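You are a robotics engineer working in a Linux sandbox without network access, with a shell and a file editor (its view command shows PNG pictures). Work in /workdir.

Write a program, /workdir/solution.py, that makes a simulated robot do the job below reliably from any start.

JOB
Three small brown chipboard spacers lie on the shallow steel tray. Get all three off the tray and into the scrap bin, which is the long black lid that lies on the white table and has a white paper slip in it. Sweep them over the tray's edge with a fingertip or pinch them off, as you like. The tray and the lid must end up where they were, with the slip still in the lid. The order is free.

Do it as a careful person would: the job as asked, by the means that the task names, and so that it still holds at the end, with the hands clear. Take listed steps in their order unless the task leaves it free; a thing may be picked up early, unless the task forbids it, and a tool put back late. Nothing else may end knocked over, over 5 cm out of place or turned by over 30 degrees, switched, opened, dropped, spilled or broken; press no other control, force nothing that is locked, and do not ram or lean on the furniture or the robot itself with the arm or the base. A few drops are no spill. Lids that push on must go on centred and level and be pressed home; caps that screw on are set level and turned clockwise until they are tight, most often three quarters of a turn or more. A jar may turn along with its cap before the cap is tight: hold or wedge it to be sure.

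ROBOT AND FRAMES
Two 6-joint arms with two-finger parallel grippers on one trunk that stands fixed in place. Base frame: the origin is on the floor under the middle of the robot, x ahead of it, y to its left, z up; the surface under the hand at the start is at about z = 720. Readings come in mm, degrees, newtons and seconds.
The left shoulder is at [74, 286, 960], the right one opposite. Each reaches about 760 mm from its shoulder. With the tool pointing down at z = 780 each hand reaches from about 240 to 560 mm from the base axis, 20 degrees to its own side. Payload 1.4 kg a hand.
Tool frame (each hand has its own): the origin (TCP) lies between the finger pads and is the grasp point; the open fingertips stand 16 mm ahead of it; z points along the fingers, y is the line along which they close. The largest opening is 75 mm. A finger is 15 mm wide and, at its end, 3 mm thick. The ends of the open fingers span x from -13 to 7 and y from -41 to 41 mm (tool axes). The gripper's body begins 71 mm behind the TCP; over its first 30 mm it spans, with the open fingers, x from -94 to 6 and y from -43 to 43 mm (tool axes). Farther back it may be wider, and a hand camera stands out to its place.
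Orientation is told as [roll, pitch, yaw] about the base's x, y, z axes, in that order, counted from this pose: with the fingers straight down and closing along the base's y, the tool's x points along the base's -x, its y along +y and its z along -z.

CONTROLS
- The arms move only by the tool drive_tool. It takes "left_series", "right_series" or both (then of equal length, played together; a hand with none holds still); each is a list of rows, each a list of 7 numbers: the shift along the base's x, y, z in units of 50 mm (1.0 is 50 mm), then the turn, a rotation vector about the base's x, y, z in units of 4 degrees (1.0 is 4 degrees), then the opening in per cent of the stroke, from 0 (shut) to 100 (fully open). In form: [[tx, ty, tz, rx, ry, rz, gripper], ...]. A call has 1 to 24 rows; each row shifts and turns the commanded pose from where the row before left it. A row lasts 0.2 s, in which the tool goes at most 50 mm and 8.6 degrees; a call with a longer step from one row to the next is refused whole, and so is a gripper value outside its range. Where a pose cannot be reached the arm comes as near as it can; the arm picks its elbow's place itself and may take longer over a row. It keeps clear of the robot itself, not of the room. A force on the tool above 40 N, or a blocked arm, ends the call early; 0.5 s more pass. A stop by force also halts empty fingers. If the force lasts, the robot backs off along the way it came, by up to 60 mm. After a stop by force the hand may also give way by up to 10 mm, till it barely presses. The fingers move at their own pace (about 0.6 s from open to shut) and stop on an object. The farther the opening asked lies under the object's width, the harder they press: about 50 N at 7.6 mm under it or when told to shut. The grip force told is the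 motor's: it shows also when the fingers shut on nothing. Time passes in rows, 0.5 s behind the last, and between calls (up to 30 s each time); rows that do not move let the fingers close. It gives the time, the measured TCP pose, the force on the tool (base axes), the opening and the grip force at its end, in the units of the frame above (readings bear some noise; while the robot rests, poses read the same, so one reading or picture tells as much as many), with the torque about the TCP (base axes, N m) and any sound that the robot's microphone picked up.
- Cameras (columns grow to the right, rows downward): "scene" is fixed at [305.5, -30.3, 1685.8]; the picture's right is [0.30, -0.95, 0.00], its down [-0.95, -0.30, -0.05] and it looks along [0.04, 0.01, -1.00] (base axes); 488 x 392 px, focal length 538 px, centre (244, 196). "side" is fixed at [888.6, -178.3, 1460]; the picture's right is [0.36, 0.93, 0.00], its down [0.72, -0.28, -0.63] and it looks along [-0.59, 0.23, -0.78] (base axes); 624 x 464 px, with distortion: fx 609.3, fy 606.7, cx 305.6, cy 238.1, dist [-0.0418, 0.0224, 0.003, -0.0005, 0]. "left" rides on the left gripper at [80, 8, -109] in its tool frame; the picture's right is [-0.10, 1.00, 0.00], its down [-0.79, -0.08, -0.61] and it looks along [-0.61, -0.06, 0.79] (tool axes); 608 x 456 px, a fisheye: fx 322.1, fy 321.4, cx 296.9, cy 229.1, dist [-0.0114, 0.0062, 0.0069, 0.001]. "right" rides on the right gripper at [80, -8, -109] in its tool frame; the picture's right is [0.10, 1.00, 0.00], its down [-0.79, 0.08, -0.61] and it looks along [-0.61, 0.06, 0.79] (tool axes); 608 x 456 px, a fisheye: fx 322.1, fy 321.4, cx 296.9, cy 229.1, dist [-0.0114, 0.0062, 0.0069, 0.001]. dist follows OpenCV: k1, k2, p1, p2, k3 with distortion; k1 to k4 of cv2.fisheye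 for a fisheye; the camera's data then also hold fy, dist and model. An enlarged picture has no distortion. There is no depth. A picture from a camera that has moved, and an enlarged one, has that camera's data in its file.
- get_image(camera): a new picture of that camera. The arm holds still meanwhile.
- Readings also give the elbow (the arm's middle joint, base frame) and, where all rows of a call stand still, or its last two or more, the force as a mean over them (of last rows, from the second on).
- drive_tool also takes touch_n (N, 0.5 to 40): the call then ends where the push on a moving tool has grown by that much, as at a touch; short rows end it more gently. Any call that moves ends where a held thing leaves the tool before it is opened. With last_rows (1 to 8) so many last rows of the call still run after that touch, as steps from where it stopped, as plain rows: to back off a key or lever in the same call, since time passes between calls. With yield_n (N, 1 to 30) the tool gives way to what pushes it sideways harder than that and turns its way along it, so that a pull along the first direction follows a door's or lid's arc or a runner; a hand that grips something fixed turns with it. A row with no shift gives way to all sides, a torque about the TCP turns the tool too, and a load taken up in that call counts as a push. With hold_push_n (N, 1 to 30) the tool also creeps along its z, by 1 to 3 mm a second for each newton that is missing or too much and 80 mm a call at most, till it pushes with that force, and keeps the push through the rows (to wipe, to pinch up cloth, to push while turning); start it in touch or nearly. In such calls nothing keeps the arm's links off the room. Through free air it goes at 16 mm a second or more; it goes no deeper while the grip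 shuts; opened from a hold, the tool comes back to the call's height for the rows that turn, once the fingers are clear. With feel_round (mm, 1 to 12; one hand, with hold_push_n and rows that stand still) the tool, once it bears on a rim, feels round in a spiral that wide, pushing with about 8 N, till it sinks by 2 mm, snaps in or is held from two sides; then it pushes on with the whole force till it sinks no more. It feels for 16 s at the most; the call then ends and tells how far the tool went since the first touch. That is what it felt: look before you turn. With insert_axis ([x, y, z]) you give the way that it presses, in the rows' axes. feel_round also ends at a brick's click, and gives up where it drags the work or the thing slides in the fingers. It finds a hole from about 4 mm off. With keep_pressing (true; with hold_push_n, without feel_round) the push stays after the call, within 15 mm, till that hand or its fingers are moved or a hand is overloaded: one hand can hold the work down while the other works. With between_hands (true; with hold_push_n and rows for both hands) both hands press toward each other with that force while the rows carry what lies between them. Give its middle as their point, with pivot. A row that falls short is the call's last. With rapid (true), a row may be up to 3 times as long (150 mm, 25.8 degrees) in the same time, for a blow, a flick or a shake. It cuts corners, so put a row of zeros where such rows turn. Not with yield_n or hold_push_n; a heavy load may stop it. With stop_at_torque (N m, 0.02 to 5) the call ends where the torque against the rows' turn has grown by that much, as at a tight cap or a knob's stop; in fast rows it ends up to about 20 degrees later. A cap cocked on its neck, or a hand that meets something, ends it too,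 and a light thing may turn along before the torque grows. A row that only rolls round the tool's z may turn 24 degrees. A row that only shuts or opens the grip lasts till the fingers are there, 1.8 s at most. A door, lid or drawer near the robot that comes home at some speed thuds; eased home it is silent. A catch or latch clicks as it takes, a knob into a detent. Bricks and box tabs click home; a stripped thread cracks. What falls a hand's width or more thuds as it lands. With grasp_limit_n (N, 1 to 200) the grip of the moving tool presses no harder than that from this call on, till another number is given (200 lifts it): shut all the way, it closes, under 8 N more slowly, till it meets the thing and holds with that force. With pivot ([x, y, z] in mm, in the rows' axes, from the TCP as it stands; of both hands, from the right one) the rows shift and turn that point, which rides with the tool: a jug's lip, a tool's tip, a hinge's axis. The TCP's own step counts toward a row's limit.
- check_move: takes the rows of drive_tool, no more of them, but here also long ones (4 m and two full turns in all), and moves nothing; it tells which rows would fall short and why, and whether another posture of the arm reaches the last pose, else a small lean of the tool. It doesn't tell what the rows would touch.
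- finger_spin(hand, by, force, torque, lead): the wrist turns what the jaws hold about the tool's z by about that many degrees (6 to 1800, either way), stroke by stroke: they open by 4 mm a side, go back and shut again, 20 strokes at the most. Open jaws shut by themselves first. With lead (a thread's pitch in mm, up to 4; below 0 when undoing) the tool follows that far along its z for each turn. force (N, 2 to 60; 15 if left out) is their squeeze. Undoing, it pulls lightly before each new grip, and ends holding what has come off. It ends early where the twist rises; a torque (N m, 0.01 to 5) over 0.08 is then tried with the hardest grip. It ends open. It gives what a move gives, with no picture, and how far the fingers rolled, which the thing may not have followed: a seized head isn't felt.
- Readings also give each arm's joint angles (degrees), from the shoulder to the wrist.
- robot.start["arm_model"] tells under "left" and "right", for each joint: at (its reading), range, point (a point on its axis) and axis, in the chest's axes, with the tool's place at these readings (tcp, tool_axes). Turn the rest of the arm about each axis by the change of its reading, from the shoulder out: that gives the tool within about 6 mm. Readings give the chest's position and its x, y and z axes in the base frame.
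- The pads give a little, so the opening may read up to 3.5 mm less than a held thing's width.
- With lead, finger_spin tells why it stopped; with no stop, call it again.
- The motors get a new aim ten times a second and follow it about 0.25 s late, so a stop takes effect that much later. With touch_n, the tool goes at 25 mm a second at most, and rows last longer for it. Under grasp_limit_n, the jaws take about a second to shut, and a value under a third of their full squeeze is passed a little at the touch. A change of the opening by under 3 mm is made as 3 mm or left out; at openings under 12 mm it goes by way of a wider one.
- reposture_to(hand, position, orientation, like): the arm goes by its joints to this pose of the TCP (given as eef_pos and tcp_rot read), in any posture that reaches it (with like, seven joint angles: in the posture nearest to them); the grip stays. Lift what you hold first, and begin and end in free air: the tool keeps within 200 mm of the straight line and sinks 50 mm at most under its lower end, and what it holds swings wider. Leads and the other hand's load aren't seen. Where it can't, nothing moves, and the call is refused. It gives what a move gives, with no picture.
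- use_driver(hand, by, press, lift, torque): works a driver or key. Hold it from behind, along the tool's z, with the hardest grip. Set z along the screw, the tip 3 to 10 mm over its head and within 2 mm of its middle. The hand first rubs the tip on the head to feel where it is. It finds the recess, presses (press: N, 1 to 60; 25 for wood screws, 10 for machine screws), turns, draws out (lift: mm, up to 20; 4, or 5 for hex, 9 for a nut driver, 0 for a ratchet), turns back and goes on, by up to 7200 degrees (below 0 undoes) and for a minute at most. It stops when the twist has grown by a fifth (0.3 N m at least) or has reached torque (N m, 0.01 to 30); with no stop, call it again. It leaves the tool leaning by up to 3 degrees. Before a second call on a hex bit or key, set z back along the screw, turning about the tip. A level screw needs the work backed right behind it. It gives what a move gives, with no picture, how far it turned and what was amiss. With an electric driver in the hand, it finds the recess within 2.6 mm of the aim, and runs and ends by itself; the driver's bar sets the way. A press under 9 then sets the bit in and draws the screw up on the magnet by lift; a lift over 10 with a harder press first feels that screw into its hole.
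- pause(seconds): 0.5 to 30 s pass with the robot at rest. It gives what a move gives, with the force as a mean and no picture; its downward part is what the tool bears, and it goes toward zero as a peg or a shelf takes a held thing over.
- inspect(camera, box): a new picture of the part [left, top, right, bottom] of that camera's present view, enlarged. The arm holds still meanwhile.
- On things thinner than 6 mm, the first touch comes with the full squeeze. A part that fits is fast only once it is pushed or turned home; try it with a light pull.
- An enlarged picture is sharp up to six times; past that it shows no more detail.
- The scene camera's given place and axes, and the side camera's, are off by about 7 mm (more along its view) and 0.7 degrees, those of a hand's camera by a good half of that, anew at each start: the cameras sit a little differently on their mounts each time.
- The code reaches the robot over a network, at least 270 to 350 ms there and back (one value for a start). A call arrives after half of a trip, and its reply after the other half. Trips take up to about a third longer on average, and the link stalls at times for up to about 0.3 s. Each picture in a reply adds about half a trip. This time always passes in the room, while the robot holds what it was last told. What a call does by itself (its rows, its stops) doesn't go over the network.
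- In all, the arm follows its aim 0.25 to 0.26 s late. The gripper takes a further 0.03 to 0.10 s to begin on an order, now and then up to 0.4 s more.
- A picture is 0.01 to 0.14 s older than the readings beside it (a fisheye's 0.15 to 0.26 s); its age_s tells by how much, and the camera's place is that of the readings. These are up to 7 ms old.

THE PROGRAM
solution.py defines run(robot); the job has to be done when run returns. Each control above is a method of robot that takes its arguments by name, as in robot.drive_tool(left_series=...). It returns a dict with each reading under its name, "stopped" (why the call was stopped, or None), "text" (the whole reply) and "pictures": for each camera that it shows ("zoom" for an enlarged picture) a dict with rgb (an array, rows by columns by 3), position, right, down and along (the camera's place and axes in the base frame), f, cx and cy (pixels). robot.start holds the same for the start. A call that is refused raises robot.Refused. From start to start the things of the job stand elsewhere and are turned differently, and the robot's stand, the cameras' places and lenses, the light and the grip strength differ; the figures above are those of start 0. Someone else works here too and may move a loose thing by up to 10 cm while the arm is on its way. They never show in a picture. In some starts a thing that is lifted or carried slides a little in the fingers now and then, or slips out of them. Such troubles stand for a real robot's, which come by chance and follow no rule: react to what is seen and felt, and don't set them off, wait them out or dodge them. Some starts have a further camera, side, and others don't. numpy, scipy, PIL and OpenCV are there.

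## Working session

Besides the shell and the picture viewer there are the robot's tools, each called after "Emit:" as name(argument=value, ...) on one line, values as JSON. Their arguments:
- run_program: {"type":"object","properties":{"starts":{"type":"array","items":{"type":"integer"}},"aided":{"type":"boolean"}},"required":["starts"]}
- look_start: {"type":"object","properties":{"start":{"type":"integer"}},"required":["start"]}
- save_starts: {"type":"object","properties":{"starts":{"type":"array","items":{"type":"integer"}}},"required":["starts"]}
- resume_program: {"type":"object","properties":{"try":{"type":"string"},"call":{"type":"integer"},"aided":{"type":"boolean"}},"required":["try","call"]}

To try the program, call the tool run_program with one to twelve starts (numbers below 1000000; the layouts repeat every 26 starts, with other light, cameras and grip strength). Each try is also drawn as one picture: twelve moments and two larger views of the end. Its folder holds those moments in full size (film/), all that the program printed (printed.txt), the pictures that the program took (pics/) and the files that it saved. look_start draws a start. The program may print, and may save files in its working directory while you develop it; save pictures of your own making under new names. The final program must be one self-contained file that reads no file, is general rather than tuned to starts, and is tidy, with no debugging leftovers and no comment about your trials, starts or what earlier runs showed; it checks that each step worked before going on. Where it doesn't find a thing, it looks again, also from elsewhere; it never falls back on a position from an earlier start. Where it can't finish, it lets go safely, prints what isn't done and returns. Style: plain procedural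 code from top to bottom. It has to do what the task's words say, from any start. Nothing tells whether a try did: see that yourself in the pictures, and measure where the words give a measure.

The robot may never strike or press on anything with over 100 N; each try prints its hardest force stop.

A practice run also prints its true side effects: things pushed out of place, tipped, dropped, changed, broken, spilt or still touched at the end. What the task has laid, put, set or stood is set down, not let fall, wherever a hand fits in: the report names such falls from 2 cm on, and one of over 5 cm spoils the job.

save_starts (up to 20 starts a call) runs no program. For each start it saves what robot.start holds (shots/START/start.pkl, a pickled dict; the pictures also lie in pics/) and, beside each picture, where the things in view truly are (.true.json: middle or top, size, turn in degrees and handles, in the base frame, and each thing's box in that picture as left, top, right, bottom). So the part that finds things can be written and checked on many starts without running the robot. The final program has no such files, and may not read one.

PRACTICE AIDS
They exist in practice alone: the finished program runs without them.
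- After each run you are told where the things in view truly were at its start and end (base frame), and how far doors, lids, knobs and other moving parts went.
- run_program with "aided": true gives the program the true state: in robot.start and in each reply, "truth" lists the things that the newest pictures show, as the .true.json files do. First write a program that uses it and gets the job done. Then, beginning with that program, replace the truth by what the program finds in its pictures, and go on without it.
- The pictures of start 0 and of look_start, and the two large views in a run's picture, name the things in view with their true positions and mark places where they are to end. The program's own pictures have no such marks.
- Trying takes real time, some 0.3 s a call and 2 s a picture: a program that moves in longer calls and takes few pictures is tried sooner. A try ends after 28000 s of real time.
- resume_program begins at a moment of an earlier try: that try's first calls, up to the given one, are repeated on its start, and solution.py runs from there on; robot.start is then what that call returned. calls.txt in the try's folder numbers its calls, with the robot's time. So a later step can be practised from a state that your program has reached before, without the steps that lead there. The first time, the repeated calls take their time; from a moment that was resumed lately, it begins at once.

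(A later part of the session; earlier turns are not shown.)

```bash
cd /workdir && grep -v '^      [0-9]' runs/011_start1054/log.txt | grep -v option | cut -c1-260 | head -120; grep -n 'left the' runs/011_start1054/log.txt | cut -c1-300
```

```text
mount left [0.8 0.  2. ]
mount right [4.5 6.  9.5]
   TRUTH dish[336,143,783]/-12 lid[507,105,748]/78 offcut[323,84,782]/78 offcut[336,143,782]/78 offcut[349,202,782]/78
   lid/tray [501.9 101.3 776. ] 0.81 0.78
   lid/tray [497.8 102.3 776. ] 0.69 0.41
   lid/tray [502.8 101.3 776. ] 0.8 0.78
   on tray 3 [True, True, True] [781, 779, 785]
survey scene lid [501.9 101.3 776. ] tray [332.1 138.  790. ] slip 1 todo [318.7  82.1 784. ] [332.1 140.7 784. ] [345.2 199.2 784. ] done [565.9 129.3 728. ]
   found [336.1 138.5 784.4] error [-0.   0.3 -2.9]
   sighted [335.7 138.1 784. ] off [ 3.6 -2.5  0. ] tilt [-0.   0.3 -2.9] rise -0.4
   TRUTH core[487,-220,729]/90 dish[336,143,783]/-12 lid[507,105,748]/78 offcut[323,84,782]/78 offcut[336,143,782]/78 offcut[349,202,782]/78 slip[579,141,725]/0
   again: tray [4.  1.9] 0.89
   grip plan 0.0 0.0 [-0.  0.  0.] 54.0
   lay plan 3.2 [430.   91.1 724. ] [-72. -24. -52.] [ 0.  0. -0.]
   off [ 3.2 -2.  -0. ] 17.7 twist [ 0.3 -0.1 -0.5]
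   touch -0.7
   lower 40 [ 2.6 -1.2  4.7]
   lower 12 [ 1.3 -0.8 -0.4]
   laid 1.0 [ 1.  -1.1  1. ]
   TRUTH dish[335,143,783]/-13 lid[507,105,748]/78 offcut[322,84,782]/77 offcut[348,202,782]/77 offcut[427,97,726]/78
   lid/tray [499.5 101.8 776. ] 0.81 0.8
   lid/tray [497.8 102.3 776. ] 0.66 0.46
   lid/tray [503.  101.5 776. ] 0.8 0.8
   on tray 3 [True, True] [781, 784]
survey scene lid [499.5 101.8 776. ] tray [330.9 138.3 790. ] slip 1 todo [317.6  82.1 784. ] [344.5 199.2 784. ] done [421.5  91.8 728. ]
   found [320.5  77.3 785.1] error [ 0.4 -0.1  0. ]
   sighted [320.6  77.7 784. ] off [ 3.  -4.4  0. ] tilt [ 0.3  0.2 -2.9] rise -1.4
   TRUTH core[487,-220,729]/90 dish[335,143,783]/-13 lid[507,105,748]/78 offcut[322,84,782]/77 offcut[348,202,782]/77 offcut[427,97,726]/78 slip[579,141,725]/0
   again: tray [4.  0.6] 0.88
   grip plan 8.0 0.0 [-0.  0.  0.] 46.0
   lay plan 3.5 [449.2 134.  724. ] [-60.  24. -52.] [-0. -0. -0.]
   off [ 4.8 -2.4 -0. ] 18.8 twist [ 0.4 -0.5 -0.1]
   touch -0.6
   lower 40 [-1.   0.1  0.5]
   lower 12 [ 3.4 -1.7  2.3]
   laid -1.4 [ 3.4 -1.9 -1.4]
   TRUTH dish[334,143,783]/-13 lid[507,105,748]/78 offcut[348,202,782]/77 offcut[427,97,726]/78 offcut[451,151,739]/1/tilt90
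   lid/tray [501.9 101.3 776. ] 0.81 0.8
   lid/tray [497.8 102.3 776. ] 0.63 0.46
   lid/tray [499.3 102.2 776. ] 0.8 0.8
   on tray 2 [True] [786]
survey scene lid [499.3 102.2 776. ] tray [329.5 139.2 790. ] slip 1 todo [344.  199.2 784. ] done [421.3  92.2 728. ]
   found [348.  198.5 782.2] error [-0.8  0.2 -0.2]
   sighted [347.8 197.6 784. ] off [ 3.8 -1.6  0. ] tilt [-0.5  0.4 -3.1] rise 0.4
   TRUTH dish[334,143,783]/-13 lid[507,105,748]/78 offcut[348,202,782]/77 offcut[427,97,726]/78 offcut[451,151,739]/1/tilt90 slip[579,141,725]/0
   again: tray [2.8 0.6] 0.86
   grip plan 12.0 0.0 [-0.  0.  0.] 42.0
   lay plan 3.2 [438.4 140.3 724. ] [-72.  24. -52.] [0. 0. 0.]
   off [ 3.7 -0.6 -0. ] 18.2 twist [ 0.3 -0.5 -0.1]
   touch -0.6
   lower 40 [ 3.7 -2.   4. ]
   lower 12 [ 2.5 -1.6 16.5]
FAILED lay
   lower 12 [ 3.8 -0.9  6.5]
   laid -0.4 [ 4.4 -1.1 -0.4]
   TRUTH dish[334,144,783]/-13 lid[507,105,748]/78 offcut[347,201,782]/77 offcut[427,97,726]/78 offcut[451,151,739]/-19/tilt90
   lid/tray [501.9 101.3 776. ] 0.81 0.81
   lid/tray [499. 102. 776.] 0.61 0.47
   lid/tray [501.8 101.7 776. ] 0.8 0.81
   on tray 2 [True] [785]
survey scene lid [501.8 101.7 776. ] tray [329.4 138.7 790. ] slip 1 todo [342.8 198.9 784. ] done [421.8  93.7 728. ]
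   found [346.8 197.2 784.1] error [ 0.3  0.  -0.1]
   sighted [346.8 197.5 784. ] off [ 4.  -1.5  0. ] tilt [-0.2  0.4 -3.2] rise 0.3
   TRUTH dish[334,144,783]/-13 lid[507,105,748]/78 offcut[347,201,782]/77 offcut[427,97,726]/78 offcut[451,151,739]/-19/tilt90 slip[579,141,725]/0
   again: tray [4.6 1.9] 0.86
   grip plan 12.0 0.0 [-0.  0.  0.] 42.0
   lay plan 3.3 [441.1 140.  724. ] [-72.  24. -52.] [ 0.  0. -0.]
   off [ 5.  -2.3 -0. ] 18.3 twist [-0.  -0.6 -0. ]
   touch -0.7
   lower 40 [ 2.1 -1.6  3.9]
   lower 12 [ 0.8 -1.8 16.3]
FAILED lay
   lower 12 [ 3.2 -1.4  7.4]
   laid -0.5 [ 3.2 -1.1 -0.5]
   TRUTH dish[334,145,783]/-12 lid[507,105,748]/78 offcut[345,201,782]/76 offcut[427,97,726]/78 offcut[451,151,739]/-21/tilt90
   lid/tray [499.5 101.8 776. ] 0.81 0.8
   lid/tray [500.2 101.7 776. ] 0.61 0.46
   lid/tray [500.5 102.  776. ] 0.8 0.8
   on tray 2 [True] [783]
survey scene lid [499.5 101.8 776. ] tray [327.5 140.4 790. ] slip 0 todo [340.7 199.1 784. ] done [421.5  93.8 728. ]
   found [344.7 197.6 783.8] error [-0.2  0.1  0. ]
   sighted [344.6 197.4 784. ] off [ 3.9 -1.7  0. ] tilt [-0.4  0.5 -3.2] rise 0.5
   TRUTH dish[334,145,783]/-12 lid[507,105,748]/78 offcut[345,201,782]/76 offcut[427,97,726]/78 offcut[451,151,739]/-21/tilt90 slip[579,141,725]/0
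   again: tray [3.5 0.6] 0.88
   grip plan 9.7 0.0 [-0.  0.  0.] 46.0
   lay plan 3.3 [438.4 139.3 724. ] [-72.  24. -52.] [ 0.  0. -0.]
   off [ 5.1 -0.2 -0. ] 17.8 twist [ 0.1 -0.2 -0. ]
   touch -0.4
   lower 40 [ 0.9 -1.   3.1]
   lower 12 [ 3.5 -1.2 16.7]
FAILED lay
   lower 12 [ 2.5 -0.3  6.2]
   laid -0.4 [ 3.7 -0.  -0.4]
   TRUTH dish[332,146,783]/-12 lid[507,105,748]/78 offcut[342,201,782]/76 offcut[427,97,726]/78 offcut[451,151,739]/-21/tilt90
   lid/tray [501.9 101.3 776. ] 0.82 0.8
   lid/tray [501.4 101.5 776. ] 0.62 0.43
   lid/tray [501.8 101.7 776. ] 0.8 0.8
   on tray 2 [True] [783]
survey scene lid [501.9 101.3 776. ] tray [326.3 140.6 790. ] slip 1 todo [338.  199.2 784. ] done [421.9  93.3 728. ]
   found [341.8 197.2 784. ] error [-0.1  0.1 -0. ]
   sighted [341.7 197.1 784. ] off [ 3.7 -2.1  0. ] tilt [-0.4  0.5 -3.2] rise 0.5
   TRUTH dish[332,146,783]/-12 lid[507,105,748]/78 offcut[342,201,782]/76 offcut[427,97,726]/78 offcut[451,151,739]/-21/tilt90 slip[579,141,725]/0
   again: tray [3.5 0.6] 0.82
   grip plan 9.4 0.0 [-0.  0.  0.] 46.0
   lay plan 3.4 [440.6 138.4 724. ] [-72.  24. -52.] [-0.  0. -0.]
   off [ 4.7 -0.  -0. ] 17.8 twist [ 0.2 -0.1  0. ]
   touch -0.8
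   lower 40 [-0.2  0.2  1.2]
   lower 12 [ 2.7 -2.  16.9]
FAILED lay
   lower 12 [ 2.3 -2.   6.7]
   laid 0.3 [ 3.5 -1.8  0.3]
   TRUTH dish[331,147,783]/-11 lid[507,105,748]/78 offcut[340,200,782]/75 offcut[427,97,726]/78 offcut[451,151,739]/-22/tilt90
   lid/tray [502.6 100.5 776. ] 0.8 0.82
   lid/tray [502.  100.6 776. ] 0.62 0.4
   lid/tray [502.3 100.7 776. ] 0.81 0.82
   on tray 2 [True] [785]
survey scene lid [502.3 100.7 776. ] tray [324.8 143.  790. ] slip 0 todo [336.1 197.6 784. ] done [422.3  92.7 728. ]
   found [340.1 195.6 784.4] error [ 0.1 -0.   0.2]
   sighted [340.2 195.8 784. ] off [ 4.  -1.8  0. ] tilt [-0.3  0.5 -3. ] rise 0.1
456:      555.5 left aim [327.6 200.7 837.7] read [326.1, 202.2, 836.7] [0.0, 0.1, -13.7] tip [326.  202.1 821. ] F [1.7, -1.5, -1.6] w 0.0 q4 114.5 45.2 stopped in row 7 (left hand): the held thing left the tool; the commanded pose is now the measured one 
```

View /workdir/runs/011_start1054/film.png

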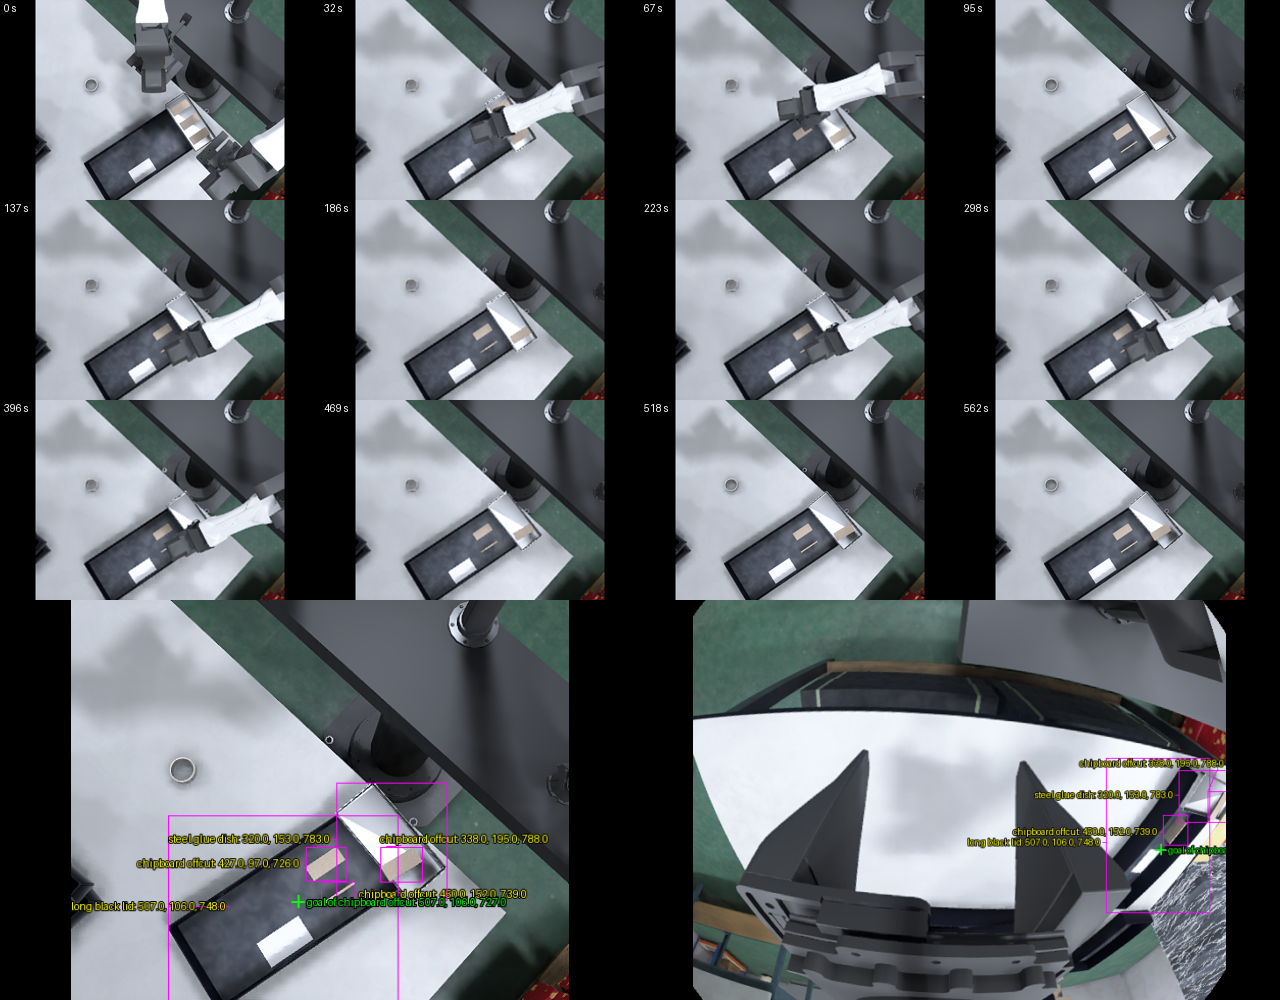

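```bash
cd /workdir && sed -n 22,66p runs/011_start1054/log.txt | grep -v option | cut -c1-240; tail -30 runs/011_start1054/log.txt | cut -c1-240; ls runs/011_start1054/pics | head -40
```

```text
      26.5 left aim [338.7 137.1 790. ] read [340.0, 135.1, 795.5] [-0.1, -0.8, -10.2] tip [340.1 135.  779.1] F [0.3, -0.9, 3.2] w 54.0 q4 108.0 39.5  
      27.7 left aim [338.7 137.1 786. ] read [340.0, 135.0, 795.3] [-0.1, -0.8, -10.2] tip [340.1 134.9 778.9] F [-0.7, -0.6, 4.5] w 54.0 q4 108.0 39.4  
      28.8 left aim [338.7 137.1 789. ] read [340.0, 135.0, 795.5] [-0.1, -0.8, -10.2] tip [340.1 134.9 779.1] F [0.0, -0.7, 3.5] w 54.0 q4 108.0 39.5  
   touch -0.7
      31.6 left aim [338.7 137.1 789. ] read [340.3, 135.4, 795.5] [-0.1, -0.9, -9.9] tip [340.5 135.3 779.1] F [0.7, -0.4, 3.9] w 29.4 q4 108.0 39.4  
      33.5 left aim [338.7 137.1 848.4] read [334.9, 138.5, 843.2] [0.4, 0.7, -10.1] tip [334.6 138.6 826.8] F [1.4, 0.0, -1.5] w 29.4 q4 103.7 50.5  
      35.5 left aim [430.   91.1 838.4] read [428.5, 89.8, 840.8] [0.0, -0.6, -9.9] tip [428.6  89.8 824.4] F [-9.5, 5.0, 0.4] w 29.2 q4 67.8 63.3  
      37.8 left aim [431.5  92.3 777.9] read [432.5, 89.9, 785.1] [0.0, -0.5, -9.5] tip [432.6  89.9 768.7] F [-5.2, 2.8, 1.8] w 29.2 q4 71.6 54.4  
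   lower 40 [ 2.6 -1.2  4.7]
      39.4 left aim [429.   93.5 745.2] read [431.2, 90.3, 752.0] [-0.1, -0.7, -9.5] tip [431.3  90.2 735.6] F [-0.3, 0.2, 2.5] w 29.2 q4 74.2 48.8  
   lower 12 [ 1.3 -0.8 -0.4]
      41.1 left aim [429.   93.5 730.6] read [430.8, 90.1, 741.8] [-0.1, -0.6, -9.5] tip [430.9  90.  725.4] F [-1.9, 1.0, 4.1] w 29.2 q4 74.4 47.5  
      42.3 left aim [429.   93.5 726.6] read [430.9, 90.0, 741.2] [-0.1, -0.6, -9.5] tip [431.   89.9 724.8] F [-2.1, 0.6, 4.8] w 29.2 q4 74.4 47.3  
      43.3 left aim [429.   93.5 729.6] read [430.9, 90.0, 741.4] [-0.1, -0.6, -9.5] tip [431.   89.9 725. ] F [-3.0, 0.0, 4.5] w 29.2 q4 74.4 47.4  
   laid 1.0 [ 1.  -1.1  1. ]
      44.6 left aim [429.   93.5 729.6] read [430.8, 90.3, 739.8] [0.0, -0.4, -9.5] tip [430.8  90.3 723.4] F [-4.2, 1.9, 3.3] w 39.2 q4 74.1 47.5  
      47.4 left aim [429.   93.5 848.4] read [425.8, 94.5, 839.7] [0.5, 1.4, -9.5] tip [425.4  94.7 823.3] F [-5.1, 2.9, -1.9] w 39.2 q4 66.3 65.7  
      50.7 left aim [ 190.  460. 1000.] read [188.1, 458.3, 996.8] [0.2, 0.3, 0.2] tip [187.9 458.4 980.4] F [-2.6, -3.8, -2.8] w 75.1 q4 108.4 79.8  
   TRUTH dish[335,143,783]/-13 lid[507,105,748]/78 offcut[322,84,782]/77 offcut[348,202,782]/77 offcut[427,97,726]/78
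   lid/tray [499.5 101.8 776. ] 0.81 0.8
   lid/tray [497.8 102.3 776. ] 0.66 0.46
   lid/tray [503.  101.5 776. ] 0.8 0.8
   on tray 3 [True, True] [781, 784]
survey scene lid [499.5 101.8 776. ] tray [330.9 138.3 790. ] slip 1 todo [317.6  82.1 784. ] [344.5 199.2 784. ] done [421.5  91.8 728. ]
      59.2 left aim [317.6  82.1 838.4] read [314.6, 84.1, 840.3] [-0.3, -0.1, -10.0] tip [314.5  84.  823.9] F [-3.7, 3.1, 0.4] w 46.2 q4 101.6 49.8  
   found [320.5  77.3 785.1] error [ 0.4 -0.1  0. ]
   sighted [320.6  77.7 784. ] off [ 3.  -4.4  0. ] tilt [ 0.3  0.2 -2.9] rise -1.4
   TRUTH core[487,-220,729]/90 dish[335,143,783]/-13 lid[507,105,748]/78 offcut[322,84,782]/77 offcut[348,202,782]/77 offcut[427,97,726]/78 slip[579,141,725]/0
   again: tray [4.  0.6] 0.88
   grip plan 8.0 0.0 [-0.  0.  0.] 46.0
   lay plan 3.5 [449.2 134.  724. ] [-60.  24. -52.] [-0. -0. -0.]
      66.6 left aim [322.7  76.4 811.9] read [324.6, 73.9, 815.9] [-0.4, -0.9, -10.2] tip [324.8  73.8 798.5] F [0.6, 0.0, 2.1] w 46.2 q4 100.6 45.5  
   off [ 4.8 -2.4 -0. ] 18.8 twist [ 0.4 -0.5 -0.1]
      70.5 left aim [322.7  76.4 790.1] read [324.1, 73.2, 796.5] [-0.4, -1.0, -10.2] tip [324.3  73.1 779.1] F [0.4, 0.7, 4.1] w 46.2 q4 102.1 41.9  
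      71.8 left aim [322.7  76.4 786.1] read [324.3, 73.3, 796.2] [-0.4, -1.0, -10.1] tip [324.5  73.2 778.8] F [0.5, 0.3, 5.7] w 46.2 q4 102.1 41.8  
      72.8 left aim [322.7  76.4 789.1] read [324.2, 73.2, 796.5] [-0.4, -1.0, -10.2] tip [324.4  73.1 779.1] F [0.0, 0.1, 3.2] w 46.2 q4 102.1 41.9  
   touch -0.6
      75.1 left aim [322.7  76.4 789.1] read [324.8, 73.7, 796.6] [-0.4, -1.0, -10.1] tip [325.   73.6 779.2] F [0.6, -1.0, 4.5] w 29.4 q4 102.0 41.8  
      77.1 left aim [322.7  76.4 849.4] read [320.2, 77.4, 843.1] [0.4, 0.5, -10.2] tip [320.   77.6 825.7] F [0.9, -0.2, -3.4] w 29.4 q4 97.7 52.4  
      79.6 left aim [449.2 134.  839.4] read [449.1, 131.8, 842.9] [-0.1, -0.9, -9.8] tip [449.3 131.8 825.5] F [-7.5, 2.9, -0.4] w 29.4 q4 67.8 63.2  
      81.8 left aim [449.3 136.1 778. ] read [448.3, 134.1, 781.9] [-0.4, 0.2, -9.4] tip [448.2 134.1 764.5] F [-8.8, 3.6, 1.7] w 29.4 q4 72.4 54.3  
   lower 40 [-1.   0.1  0.5]
      83.3 left aim [450.2 136.  749.5] read [452.5, 132.4, 755.7] [-0.6, -0.8, -9.8] tip [452.6 132.3 738.3] F [-1.5, 0.7, 2.3] w 29.4 q4 73.7 49.3  
   lower 12 [ 3.4 -1.7  2.3]
      525.0 left aim [324.2 202.4 837.7] read [321.9, 206.7, 840.8] [0.0, -0.3, -13.9] tip [321.9 206.6 825.1] F [-4.3, 1.0, -0.1] w 51.0 q4 116.0 45.2  
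   found [327.6 200.8 784. ] error [-0.1 -0.  -0. ]
   sighted [327.6 200.7 784. ] off [ 3.4 -1.7  0. ] tilt [-0.4  0.4 -3.2] rise 0.3
   TRUTH dish[321,153,783]/-7 lid[507,106,748]/78 offcut[328,204,782]/74 offcut[427,97,726]/78 offcut[450,152,739]/-28/tilt90 slip[579,142,725]/0
   again: tray [1.8 0. ] 0.84
   grip plan 4.0 0.0 [-0.  0.  0.] 50.0
   lay plan 3.4 [428.4 142.3 724. ] [-84.  24. -52.] [0. 0. 0.]
      532.6 left aim [329.  197.1 808.5] read [331.3, 199.3, 812.8] [0.1, -0.9, -13.5] tip [331.4 199.2 797.1] F [-0.8, 0.5, 2.5] w 51.0 q4 116.2 39.4  
   off [ 3.4 -0.2 -0. ] 17.1 twist [-0.3 -0.3  0.2]
      536.5 left aim [329.  197.1 788.4] read [331.4, 198.7, 795.0] [0.1, -0.9, -13.5] tip [331.5 198.6 779.3] F [0.6, 0.4, 4.5] w 51.0 q4 117.4 35.7  
      537.8 left aim [329.  197.1 784.4] read [331.4, 198.6, 794.6] [0.2, -0.9, -13.5] tip [331.5 198.5 778.9] F [-0.5, 0.8, 6.5] w 51.0 q4 117.5 35.6  
      538.8 left aim [329.  197.1 787.4] read [331.4, 198.7, 794.9] [0.2, -0.9, -13.5] tip [331.5 198.6 779.2] F [1.0, -0.1, 5.0] w 51.0 q4 117.5 35.6  
   touch -0.8
      541.4 left aim [329.  197.1 787.4] read [331.8, 198.9, 794.8] [0.3, -1.0, -13.4] tip [332.  198.8 779.1] F [1.6, -0.2, 5.3] w 29.4 q4 117.5 35.5  
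      543.5 left aim [329.  197.1 847.7] read [326.9, 200.6, 844.3] [0.5, 0.5, -13.5] tip [326.7 200.7 828.6] F [4.0, -0.7, -2.3] w 29.4 q4 113.0 47.4  
      545.7 left aim [428.4 142.3 837.7] read [429.5, 146.2, 841.2] [0.1, -1.1, -9.7] tip [429.7 146.1 825.5] F [-6.8, 4.0, -1.0] w 29.4 q4 78.4 58.3  
      548.0 left aim [427.3 138.4 776.3] read [430.2, 141.1, 782.7] [0.1, -0.4, -9.4] tip [430.2 141.  767. ] F [-0.5, 0.8, 1.7] w 29.4 q4 81.4 49.7  
   lower 40 [ 1.8 -1.3  3. ]
      549.7 left aim [425.5 139.7 745.3] read [429.7, 140.6, 768.1] [0.4, -0.4, -9.5] tip [429.7 140.6 752.4] F [1.8, -0.3, 9.3] w 29.4 q4 82.1 47.4  
   lower 12 [ 1.3 -1.7 16.4]
FAILED lay
      552.3 left aim [425.5 139.7 847.7] read [423.2, 144.0, 841.0] [0.8, 1.3, -9.5] tip [422.8 144.2 825.3] F [4.9, -1.7, -3.0] w 29.2 q4 76.4 61.4  
      555.5 left aim [327.6 200.7 837.7] read [326.1, 202.2, 836.7] [0.0, 0.1, -13.7] tip [326.  202.1 821. ] F [1.7, -1.5, -1.6] w 0.0 q4 114.5 45.2 stopped in row 7 (left hand): the held thing left the tool; the commanded pose is now the 
      556.7 left aim [326.1 202.2 836.7] read [326.1, 201.9, 836.5] [0.1, 0.1, -13.8] tip [326.  201.8 820.8] F [0.6, -0.3, -0.4] w 38.9 q4 114.6 45.1  
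      559.3 left aim [ 190.  460. 1000.] read [188.2, 459.4, 999.1] [0.4, 0.1, -0.2] tip [188.1 459.4 983.4] F [-2.4, -2.5, -2.7] w 75.1 q4 107.9 80.1  
   TRUTH dish[320,153,783]/-7 lid[507,106,748]/78 offcut[338,195,788]/75/tilt9 offcut[427,97,726]/78 offcut[450,152,739]/-28/tilt90
   lid/tray [502.8 101.8 776. ] 0.81 0.79
   lid/tray [501.9 102.  776. ] 0.64 0.39
   lid/tray [499.  101.6 776. ] 0.82 0.78
   on tray 2 [True] [795]
000_left.json
000_left.png
000_right.json
000_right.png
000_scene.json
000_scene.png
000_side.json
000_side.png
004_scene.json
004_scene.png
005_zoom.json
005_zoom.png
009_zoom.json
009_zoom.png
010_zoom.json
010_zoom.png
011_left.json
011_left.png
016_zoom.json
016_zoom.png
036_scene.json
036_scene.png
037_zoom.json
037_zoom.png
042_zoom.json
042_zoom.png
043_zoom.json
043_zoom.png
044_left.json
044_left.png
048_zoom.json
048_zoom.png
068_scene.json
068_scene.png
069_zoom.json
069_zoom.png
073_zoom.json
073_zoom.png
074_zoom.json
074_zoom.png
```

```bash
cd /workdir && sed -n 66,76p runs/011_start1054/log.txt | grep -v option | cut -c1-240; cat runs/011_start1054/printed.txt; ls runs/011_start1054/; cat runs/011_start1054/calls.txt | sed -n 55,70p | cut -c1-200
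```

```text
   lower 12 [ 3.4 -1.7  2.3]
      85.1 left aim [450.2 136.  732.2] read [452.5, 132.1, 740.1] [-0.6, -0.9, -9.8] tip [452.7 132.  722.7] F [2.6, -1.6, 2.0] w 29.4 q4 74.1 47.0  
      86.3 left aim [450.2 136.  728.2] read [452.6, 132.4, 739.7] [-0.6, -0.8, -9.8] tip [452.7 132.3 722.3] F [-2.5, 1.0, 4.3] w 29.4 q4 74.1 47.0  
      87.4 left aim [450.2 136.  731.2] read [452.5, 132.2, 740.0] [-0.6, -0.8, -9.8] tip [452.6 132.1 722.6] F [-0.9, -0.3, 2.7] w 29.4 q4 74.1 47.0  
   laid -1.4 [ 3.4 -1.9 -1.4]
      88.7 left aim [450.2 136.  731.2] read [452.6, 131.4, 739.8] [-0.9, -0.9, -9.8] tip [452.7 131.2 722.4] F [0.3, -1.6, 3.4] w 39.4 q4 74.1 46.9  
      91.5 left aim [450.2 136.  849.4] read [446.3, 135.6, 840.8] [-0.5, 0.9, -9.8] tip [446.  135.6 823.4] F [0.4, 0.0, -2.3] w 39.4 q4 66.9 64.9  
      94.9 left aim [ 190.  460. 1000.] read [187.7, 459.7, 996.8] [-0.2, 0.6, 0.3] tip [187.5 459.7 979.4] F [3.0, 1.6, -0.5] w 75.1 q4 107.9 80.2  
   TRUTH dish[334,143,783]/-13 lid[507,105,748]/78 offcut[348,202,782]/77 offcut[427,97,726]/78 offcut[451,151,739]/1/tilt90
   lid/tray [501.9 101.3 776. ] 0.81 0.8
   lid/tray [497.8 102.3 776. ] 0.63 0.46
Not done: 1 spacer(s) still lie outside the lid.
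calls.txt
film
film.png
log.txt
pics
printed.txt
solution.py
55 101.8 s drive_tool
56 103.2 s pause
57 103.5 s inspect
58 104.1 s inspect
59 104.8 s get_image
60 108.2 s drive_tool
61 109.5 s pause
62 109.8 s inspect
63 112.1 s drive_tool
64 113.4 s drive_tool
65 114.4 s drive_tool
66 116.3 s drive_tool
67 118.1 s drive_tool
68 120.2 s drive_tool
69 122.2 s drive_tool
70 123.9 s drive_tool
```

```bash
cd /workdir && python3 -c "
import cv2,numpy as np
a=cv2.imread('runs/011_start1054/pics/068_scene.png')[170:370,80:400]
b=cv2.imread('runs/011_start1054/pics/075_left.png') if False else None
import glob
print(sorted(glob.glob('runs/011_start1054/pics/07*_left.png')))
b=cv2.imread(sorted(glob.glob('runs/011_start1054/pics/07*_left.png'))[0])
a=cv2.resize(a,None,fx=2.28,fy=2.28,interpolation=cv2.INTER_CUBIC)[:456]
cv2.imwrite('view/a.png',np.hstack([a,b]))
"
```

```text
['runs/011_start1054/pics/075_left.png']
```

View /workdir/view/a.png

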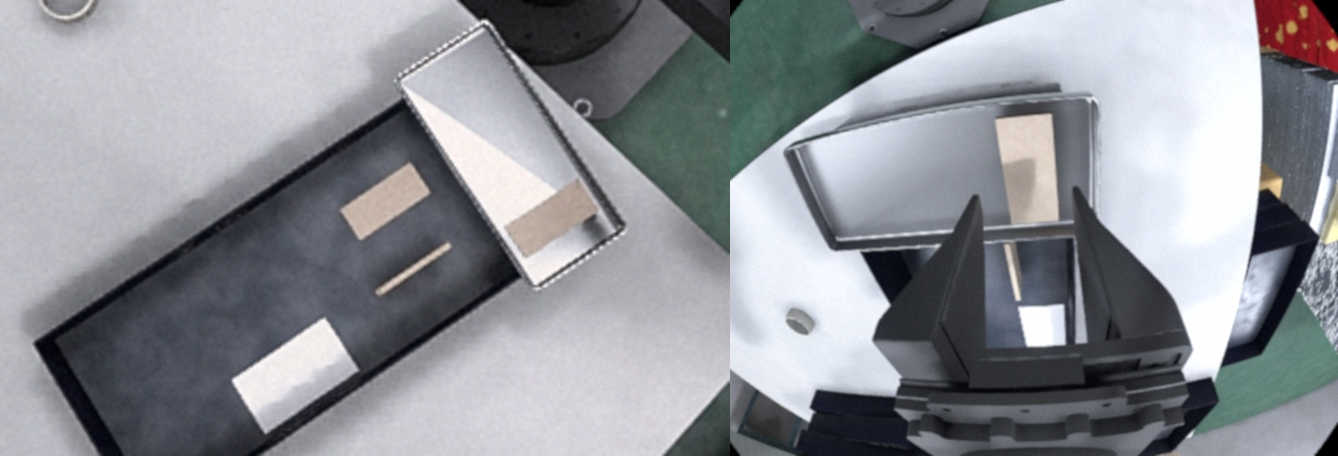

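```bash
cd /workdir && sed -n 40,52p runs/011_start1054/calls.txt; cp solution.py solution_v2dev.py; cat > solution.py <<'E'
import numpy as np
def show(tag,r):
    t=r.get("truth")
    if t is not None:
        t=t["things"] if isinstance(t,dict) else t
        print(tag,[(np.round(x["centre"],1).tolist(),x.get("yaw"),x.get("tilt")) for x in t if "offcut" in x["name"]])
def run(robot):
    r=robot.start
    print(r["left_eef_pos"],r["left_width"])
    show("start",robot.get_image(camera="left"))
    r=robot.drive_tool(left_series=[[0,0,0,0,0,0,52]]);print(r["left_eef_pos"],r["left_width"])
    show("open",robot.get_image(camera="left"))
    for k in range(4):
        r=robot.drive_tool(left_series=[[0,0,11.8/50,0,0,0,52]]*2);print(r["left_eef_pos"],r["left_width"])
        show("up",robot.get_image(camera="left"))
E
```

```text
40 71.8 s drive_tool
41 72.8 s drive_tool
42 75.1 s drive_tool
43 77.1 s drive_tool
44 79.6 s drive_tool
45 81.8 s drive_tool
46 83.3 s drive_tool
47 85.1 s drive_tool
48 86.3 s drive_tool
49 87.4 s drive_tool
50 88.7 s drive_tool
51 91.5 s drive_tool
52 94.9 s drive_tool
```

Emit:
resume_program(try="011_start1054", call=49, aided=true)

```text
start 1054: the program ran to its end; ended at 97 s after 11 calls; force stops 0; side effects: none; picture: runs/012_start1054/film.png
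truly, at the start (base frame, mm): chipboard offcut middle [323.0, 84.0, 782.0], turned 78.0 degrees; long black lid middle [507.0, 105.0, 748.0], turned 78.0 degrees; chipboard offcut middle [336.0, 143.0, 782.0], turned 78.0 degrees; chipboard offcut middle [349.0, 202.0, 782.0], turned 78.0 degrees; steel glue dish middle [336.0, 143.0, 783.0], turned -12.0 degrees; empty tape core middle [487.0, -220.0, 729.0], turned 90.0 degrees; white paper slip middle [579.0, 141.0, 725.0], its own corners [[618.0, 107.0, 724.0], [628.0, 156.0, 724.0], [540.0, 175.0, 724.0], [530.0, 127.0, 724.0]], 100% lying open
truly, at the end (base frame, mm): chipboard offcut middle [451.0, 151.0, 739.0], turned -18.0 degrees; long black lid middle [507.0, 105.0, 748.0], turned 78.0 degrees; chipboard offcut middle [427.0, 97.0, 726.0], turned 78.0 degrees; chipboard offcut middle [348.0, 202.0, 782.0], turned 77.0 degrees; steel glue dish middle [334.0, 143.0, 783.0], turned -13.0 degrees; white paper slip middle [579.0, 141.0, 725.0], its own corners [[617.0, 107.0, 724.0], [628.0, 156.0, 724.0], [540.0, 175.0, 724.0], [530.0, 127.0, 724.0]], 100% lying open; empty tape core middle [487.0, -220.0, 729.0], turned 90.0 degrees; strapped black board pack middle [557.0, 19.0, 448.0], turned 90.0 degrees
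[452.5, 132.2, 740.0] 29.4
start [([448.0, 138.0, 726.0], 78.0, 1), ([427.0, 97.0, 726.0], 78.0, 0), ([348.0, 202.0, 782.0], 77.0, 0)]
[452.5, 131.5, 740.1] 39.4
open [([451.0, 151.0, 739.0], 78.0, 90), ([427.0, 97.0, 726.0], 78.0, 0), ([348.0, 202.0, 782.0], 77.0, 0)]
[446.4, 134.2, 746.8] 39.4
up [([451.0, 151.0, 739.0], -18.0, 90), ([427.0, 97.0, 726.0], 78.0, 0), ([348.0, 202.0, 782.0], 77.0, 0)]
[444.7, 135.3, 769.1] 39.4
up [([451.0, 151.0, 739.0], -18.0, 90), ([427.0, 97.0, 726.0], 78.0, 0), ([348.0, 202.0, 782.0], 77.0, 0)]
[445.8, 135.3, 793.5] 39.4
up [([451.0, 151.0, 739.0], -18.0, 90), ([427.0, 97.0, 726.0], 78.0, 0), ([348.0, 202.0, 782.0], 77.0, 0)]
[445.8, 134.9, 817.3] 39.4
up [([451.0, 151.0, 739.0], -18.0, 90), ([427.0, 97.0, 726.0], 78.0, 0), ([348.0, 202.0, 782.0], 77.0, 0)]
```

```bash
cd /workdir && cat > solution.py <<'E'
import numpy as np
def show(tag,r):
    t=r.get("truth")
    if t is not None:
        t=t["things"] if isinstance(t,dict) else t
        print(tag,[(np.round(x["centre"],1).tolist(),x.get("yaw"),x.get("tilt")) for x in t if "offcut" in x["name"]])
def run(robot):
    r=robot.start
    print(r["left_eef_pos"],r["left_width"])
    robot.inspect(camera="left",box=[200,130,400,290])
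    for k in range(2):
        r=robot.drive_tool(left_series=[[0,0,4/50,0,0,0,0]]);print(r["left_eef_pos"],r["left_width"],r["left_wrist_force"],r["left_gripper_force"])
        show("up",robot.get_image(camera="left"))
    r=robot.drive_tool(left_series=[[0,0,0,0,0,0,52]]);print(r["left_eef_pos"],r["left_width"])
    show("open",robot.get_image(camera="left"))
E
```

```text
(no output)
```

Emit:
resume_program(try="011_start1054", call=49, aided=true)

```text
start 1054: the program ran to its end; ended at 93 s after 7 calls; force stops 0; side effects: black lid is still touched; picture: runs/013_start1054/film.png
truly, at the start (base frame, mm): chipboard offcut middle [323.0, 84.0, 782.0], turned 78.0 degrees; long black lid middle [507.0, 105.0, 748.0], turned 78.0 degrees; chipboard offcut middle [336.0, 143.0, 782.0], turned 78.0 degrees; chipboard offcut middle [349.0, 202.0, 782.0], turned 78.0 degrees; steel glue dish middle [336.0, 143.0, 783.0], turned -12.0 degrees; empty tape core middle [487.0, -220.0, 729.0], turned 90.0 degrees; white paper slip middle [579.0, 141.0, 725.0], its own corners [[618.0, 107.0, 724.0], [628.0, 156.0, 724.0], [540.0, 175.0, 724.0], [530.0, 127.0, 724.0]], 100% lying open
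truly, at the end (base frame, mm): chipboard offcut middle [448.0, 136.0, 726.0], turned 78.0 degrees; long black lid middle [507.0, 105.0, 748.0], turned 78.0 degrees; chipboard offcut middle [427.0, 97.0, 726.0], turned 78.0 degrees; chipboard offcut middle [348.0, 202.0, 782.0], turned 77.0 degrees; steel glue dish middle [334.0, 143.0, 783.0], turned -13.0 degrees; white paper slip middle [579.0, 141.0, 725.0], its own corners [[617.0, 107.0, 724.0], [628.0, 156.0, 724.0], [540.0, 175.0, 724.0], [530.0, 127.0, 724.0]], 100% lying open; strapped black board pack middle [557.0, 19.0, 448.0], turned 90.0 degrees; empty tape core middle [487.0, -220.0, 729.0], turned 90.0 degrees
[452.5, 132.2, 740.0] 29.4
[452.4, 132.3, 740.3] 29.4 [-0.1, 0.2, 2.2] 14.5
up [([448.0, 138.0, 726.0], 78.0, 1), ([427.0, 97.0, 726.0], 78.0, 0), ([348.0, 202.0, 782.0], 77.0, 0)]
[452.3, 132.5, 740.8] 29.4 [1.4, -0.7, 0.5] 14.6
up [([448.0, 138.0, 726.0], 78.0, 1), ([427.0, 97.0, 726.0], 78.0, 0), ([348.0, 202.0, 782.0], 77.0, 0)]
[452.2, 132.9, 740.6] 39.4
open [([448.0, 136.0, 726.0], 78.0, 0), ([427.0, 97.0, 726.0], 78.0, 0), ([348.0, 202.0, 782.0], 77.0, 0)]
```

```bash
cd /workdir && cp solution_v2dev.py solution.py; for f in $(grep -l 'left the tool' runs/*/log.txt runs/*/printed.txt); do echo "== $f"; grep -n -B2 -A6 'left the tool' $f | grep -E 'left the tool|TRUTH|tip' | cut -c1-215 | sed 's/aim \[[^]]*\]//; s/read \[[^]]*\]//' ; done | head -70
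```

```text
== runs/010_start1054/log.txt
68:      91.9 left   [-0.4, -1.1, -10.5] tip [436.1 139.7 824.8] F [-0.2, -0.5, 0.4] w 0.0 q4 74.9 stopped in row 1 (left hand): the held thing left the tool; the com
69-      93.3 left   [-0.4, -1.1, -10.6] tip [436.  139.5 824.8] F [-0.9, -0.1, 0.0] w 38.9 q4 74.9  
70-      96.4 left   [-0.3, 0.7, -0.1] tip [189.3 459.6 976.9] F [0.8, -0.5, -2.3] w 75.1 q4 107.7  
71-   TRUTH dish[335,143,783]/-13 lid[507,105,748]/78 offcut[348,202,782]/77 offcut[435,98,726]/76 offcut[440,142,726]/77
== runs/010_start3136/log.txt
101-   held False [-3.3 -1.9  5.3] [-0.2 -0.2  0.4] tip [ 0.  -0.4 16. ]
103:      144.2 left   [-1.7, -0.3, -136.1] tip [302.7 -59.9 823.4] F [-1.0, -2.1, 0.6] w 0.0 q4 73.4 stopped in row 1 (left hand): the held thing left the tool; the 
104-      148.0 left   [0.2, -0.6, -136.2] tip [495.1  18.4 826.2] F [-11.5, 9.2, -1.0] w 0.0 q4 37.4  
105-      149.2 left   [0.4, -0.5, -136.2] tip [495.5  18.1 826.2] F [-0.5, -0.3, -0.1] w 39.1 q4 37.5  
106-      154.0 left   [-0.1, 0.0, 0.2] tip [189.7 457.1 979.8] F [-3.4, -3.5, -3.9] w 75.1 q4 107.9  
107-   TRUTH core[450,-416,729]/90 dish[345,-113,783]/40 lid[478,3,748]/131 offcut[304,-63,782]/130 offcut[405,-20,726]/130 offcut[447,-59,726]/131
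== runs/010_start4177/log.txt
64-      96.2 right   [0.4, 3.4, 100.8] tip [381.7  -2.7 766. ] F [-5.3, -5.5, 2.1] w 29.3 q4 69.8  
65-      97.9 right   [0.4, 3.4, 100.9] tip [380.6  -2.3 738.2] F [0.9, 1.4, 2.1] w 29.3 q4 71.1  
66:      98.9 right   [0.6, 3.9, 101.0] tip [379.1  -3.1 735.7] F [1.5, 2.6, 1.7] w 12.8 q4 71.1 stopped in row 1 (right hand): the held thing left the tool; the comma
67-      100.1 right   [0.6, 3.8, 100.9] tip [379.6  -3.5 735.6] F [-2.3, -3.5, 0.9] w 0.0 q4 71.1  
69-      101.3 right   [0.6, 3.8, 100.9] tip [379.5  -3.4 735.8] F [0.4, -0.1, 0.8] w 0.0 q4 71.1  
70-      102.8 right   [0.6, 3.8, 100.9] tip [379.7  -3.6 735.8] F [0.4, -0.4, 0.0] w 38.9 q4 71.1  
71-      105.6 right   [1.5, 4.5, 101.0] tip [378.3  -6.8 822.6] F [0.4, -0.8, -2.6] w 38.9 q4 63.8  
72-      109.5 right   [-0.3, 0.4, -0.3] tip [ 187.8 -460.2  982. ] F [-2.9, 3.7, -3.7] w 75.0 q4 107.9  
== runs/011_start1054/log.txt
455-      552.3 left   [0.8, 1.3, -9.5] tip [422.8 144.2 825.3] F [4.9, -1.7, -3.0] w 29.2 q4 76.4 61.4  
456:      555.5 left   [0.0, 0.1, -13.7] tip [326.  202.1 821. ] F [1.7, -1.5, -1.6] w 0.0 q4 114.5 45.2 stopped in row 7 (left hand): the held thing left the tool; t
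457-      556.7 left   [0.1, 0.1, -13.8] tip [326.  201.8 820.8] F [0.6, -0.3, -0.4] w 38.9 q4 114.6 45.1  
458-      559.3 left   [0.4, 0.1, -0.2] tip [188.1 459.4 983.4] F [-2.4, -2.5, -2.7] w 75.1 q4 107.9 80.1  
459-   TRUTH dish[320,153,783]/-7 lid[507,106,748]/78 offcut[338,195,788]/75/tilt9 offcut[427,97,726]/78 offcut[450,152,739]/-28/tilt90
== runs/011_start11/log.txt
65-      85.2 right   [0.2, -0.9, 15.7] tip [391.1  34.5 780.8] F [0.1, 0.2, 3.9] w 29.3 q4 49.1 66.5  
66-      87.3 right   [0.4, -1.3, 15.6] tip [386.6  29.5 823.2] F [-1.3, -1.1, -1.4] w 29.3 q4 49.1 71.1  
67:      91.5 right   [0.1, -16.9, 15.4] tip [512.2 -12.9 829. ] F [2.6, 2.2, 1.4] w 0.0 q4 41.6 60.6 stopped in row 8 (right hand): the held thing left the tool; the
69-      92.8 right   [0.1, -16.9, 15.4] tip [512.4 -12.8 828.7] F [0.3, 0.6, 0.9] w 38.9 q4 41.6 60.5  
70-      96.7 right   [0.0, -0.3, -0.1] tip [ 188.3 -458.2  980.9] F [-2.7, 2.9, -3.1] w 75.0 q4 108.3 79.8  
71-   TRUTH core[450,-277,729]/90 lid[578,22,748]/107 offcut[428,-87,782]/107 offcut[501,28,726]/106 offcut[512,-16,726]/107
== runs/011_start7300/log.txt
26-      31.3 left   [-3.8, -0.3, -90.6] tip [505.6 339.8 780.4] F [-0.8, -0.2, 0.7] w 29.3 q4 73.9 58.7  
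27:      33.6 left   [-5.5, -0.3, -90.7] tip [499.1 339.1 825.2] F [-0.3, 0.4, 0.4] w 13.2 q4 69.1 68.3 stopped in row 5 (left hand): the held thing left the tool; th
29-      34.8 left   [-5.5, -0.3, -90.6] tip [499.1 339.  825.3] F [-1.4, 0.1, 0.5] w 39.1 q4 69.1 68.3  
30-      38.3 left   [-0.2, 0.4, -0.3] tip [191.8 460.  982.3] F [1.0, -0.6, -2.0] w 74.9 q4 108.0 79.7  
31-   TRUTH dish[500,341,783]/-89 lid[503,166,748]/1 offcut[440,340,782]/1 offcut[497,341,782]/1 offcut[560,342,782]/1
```

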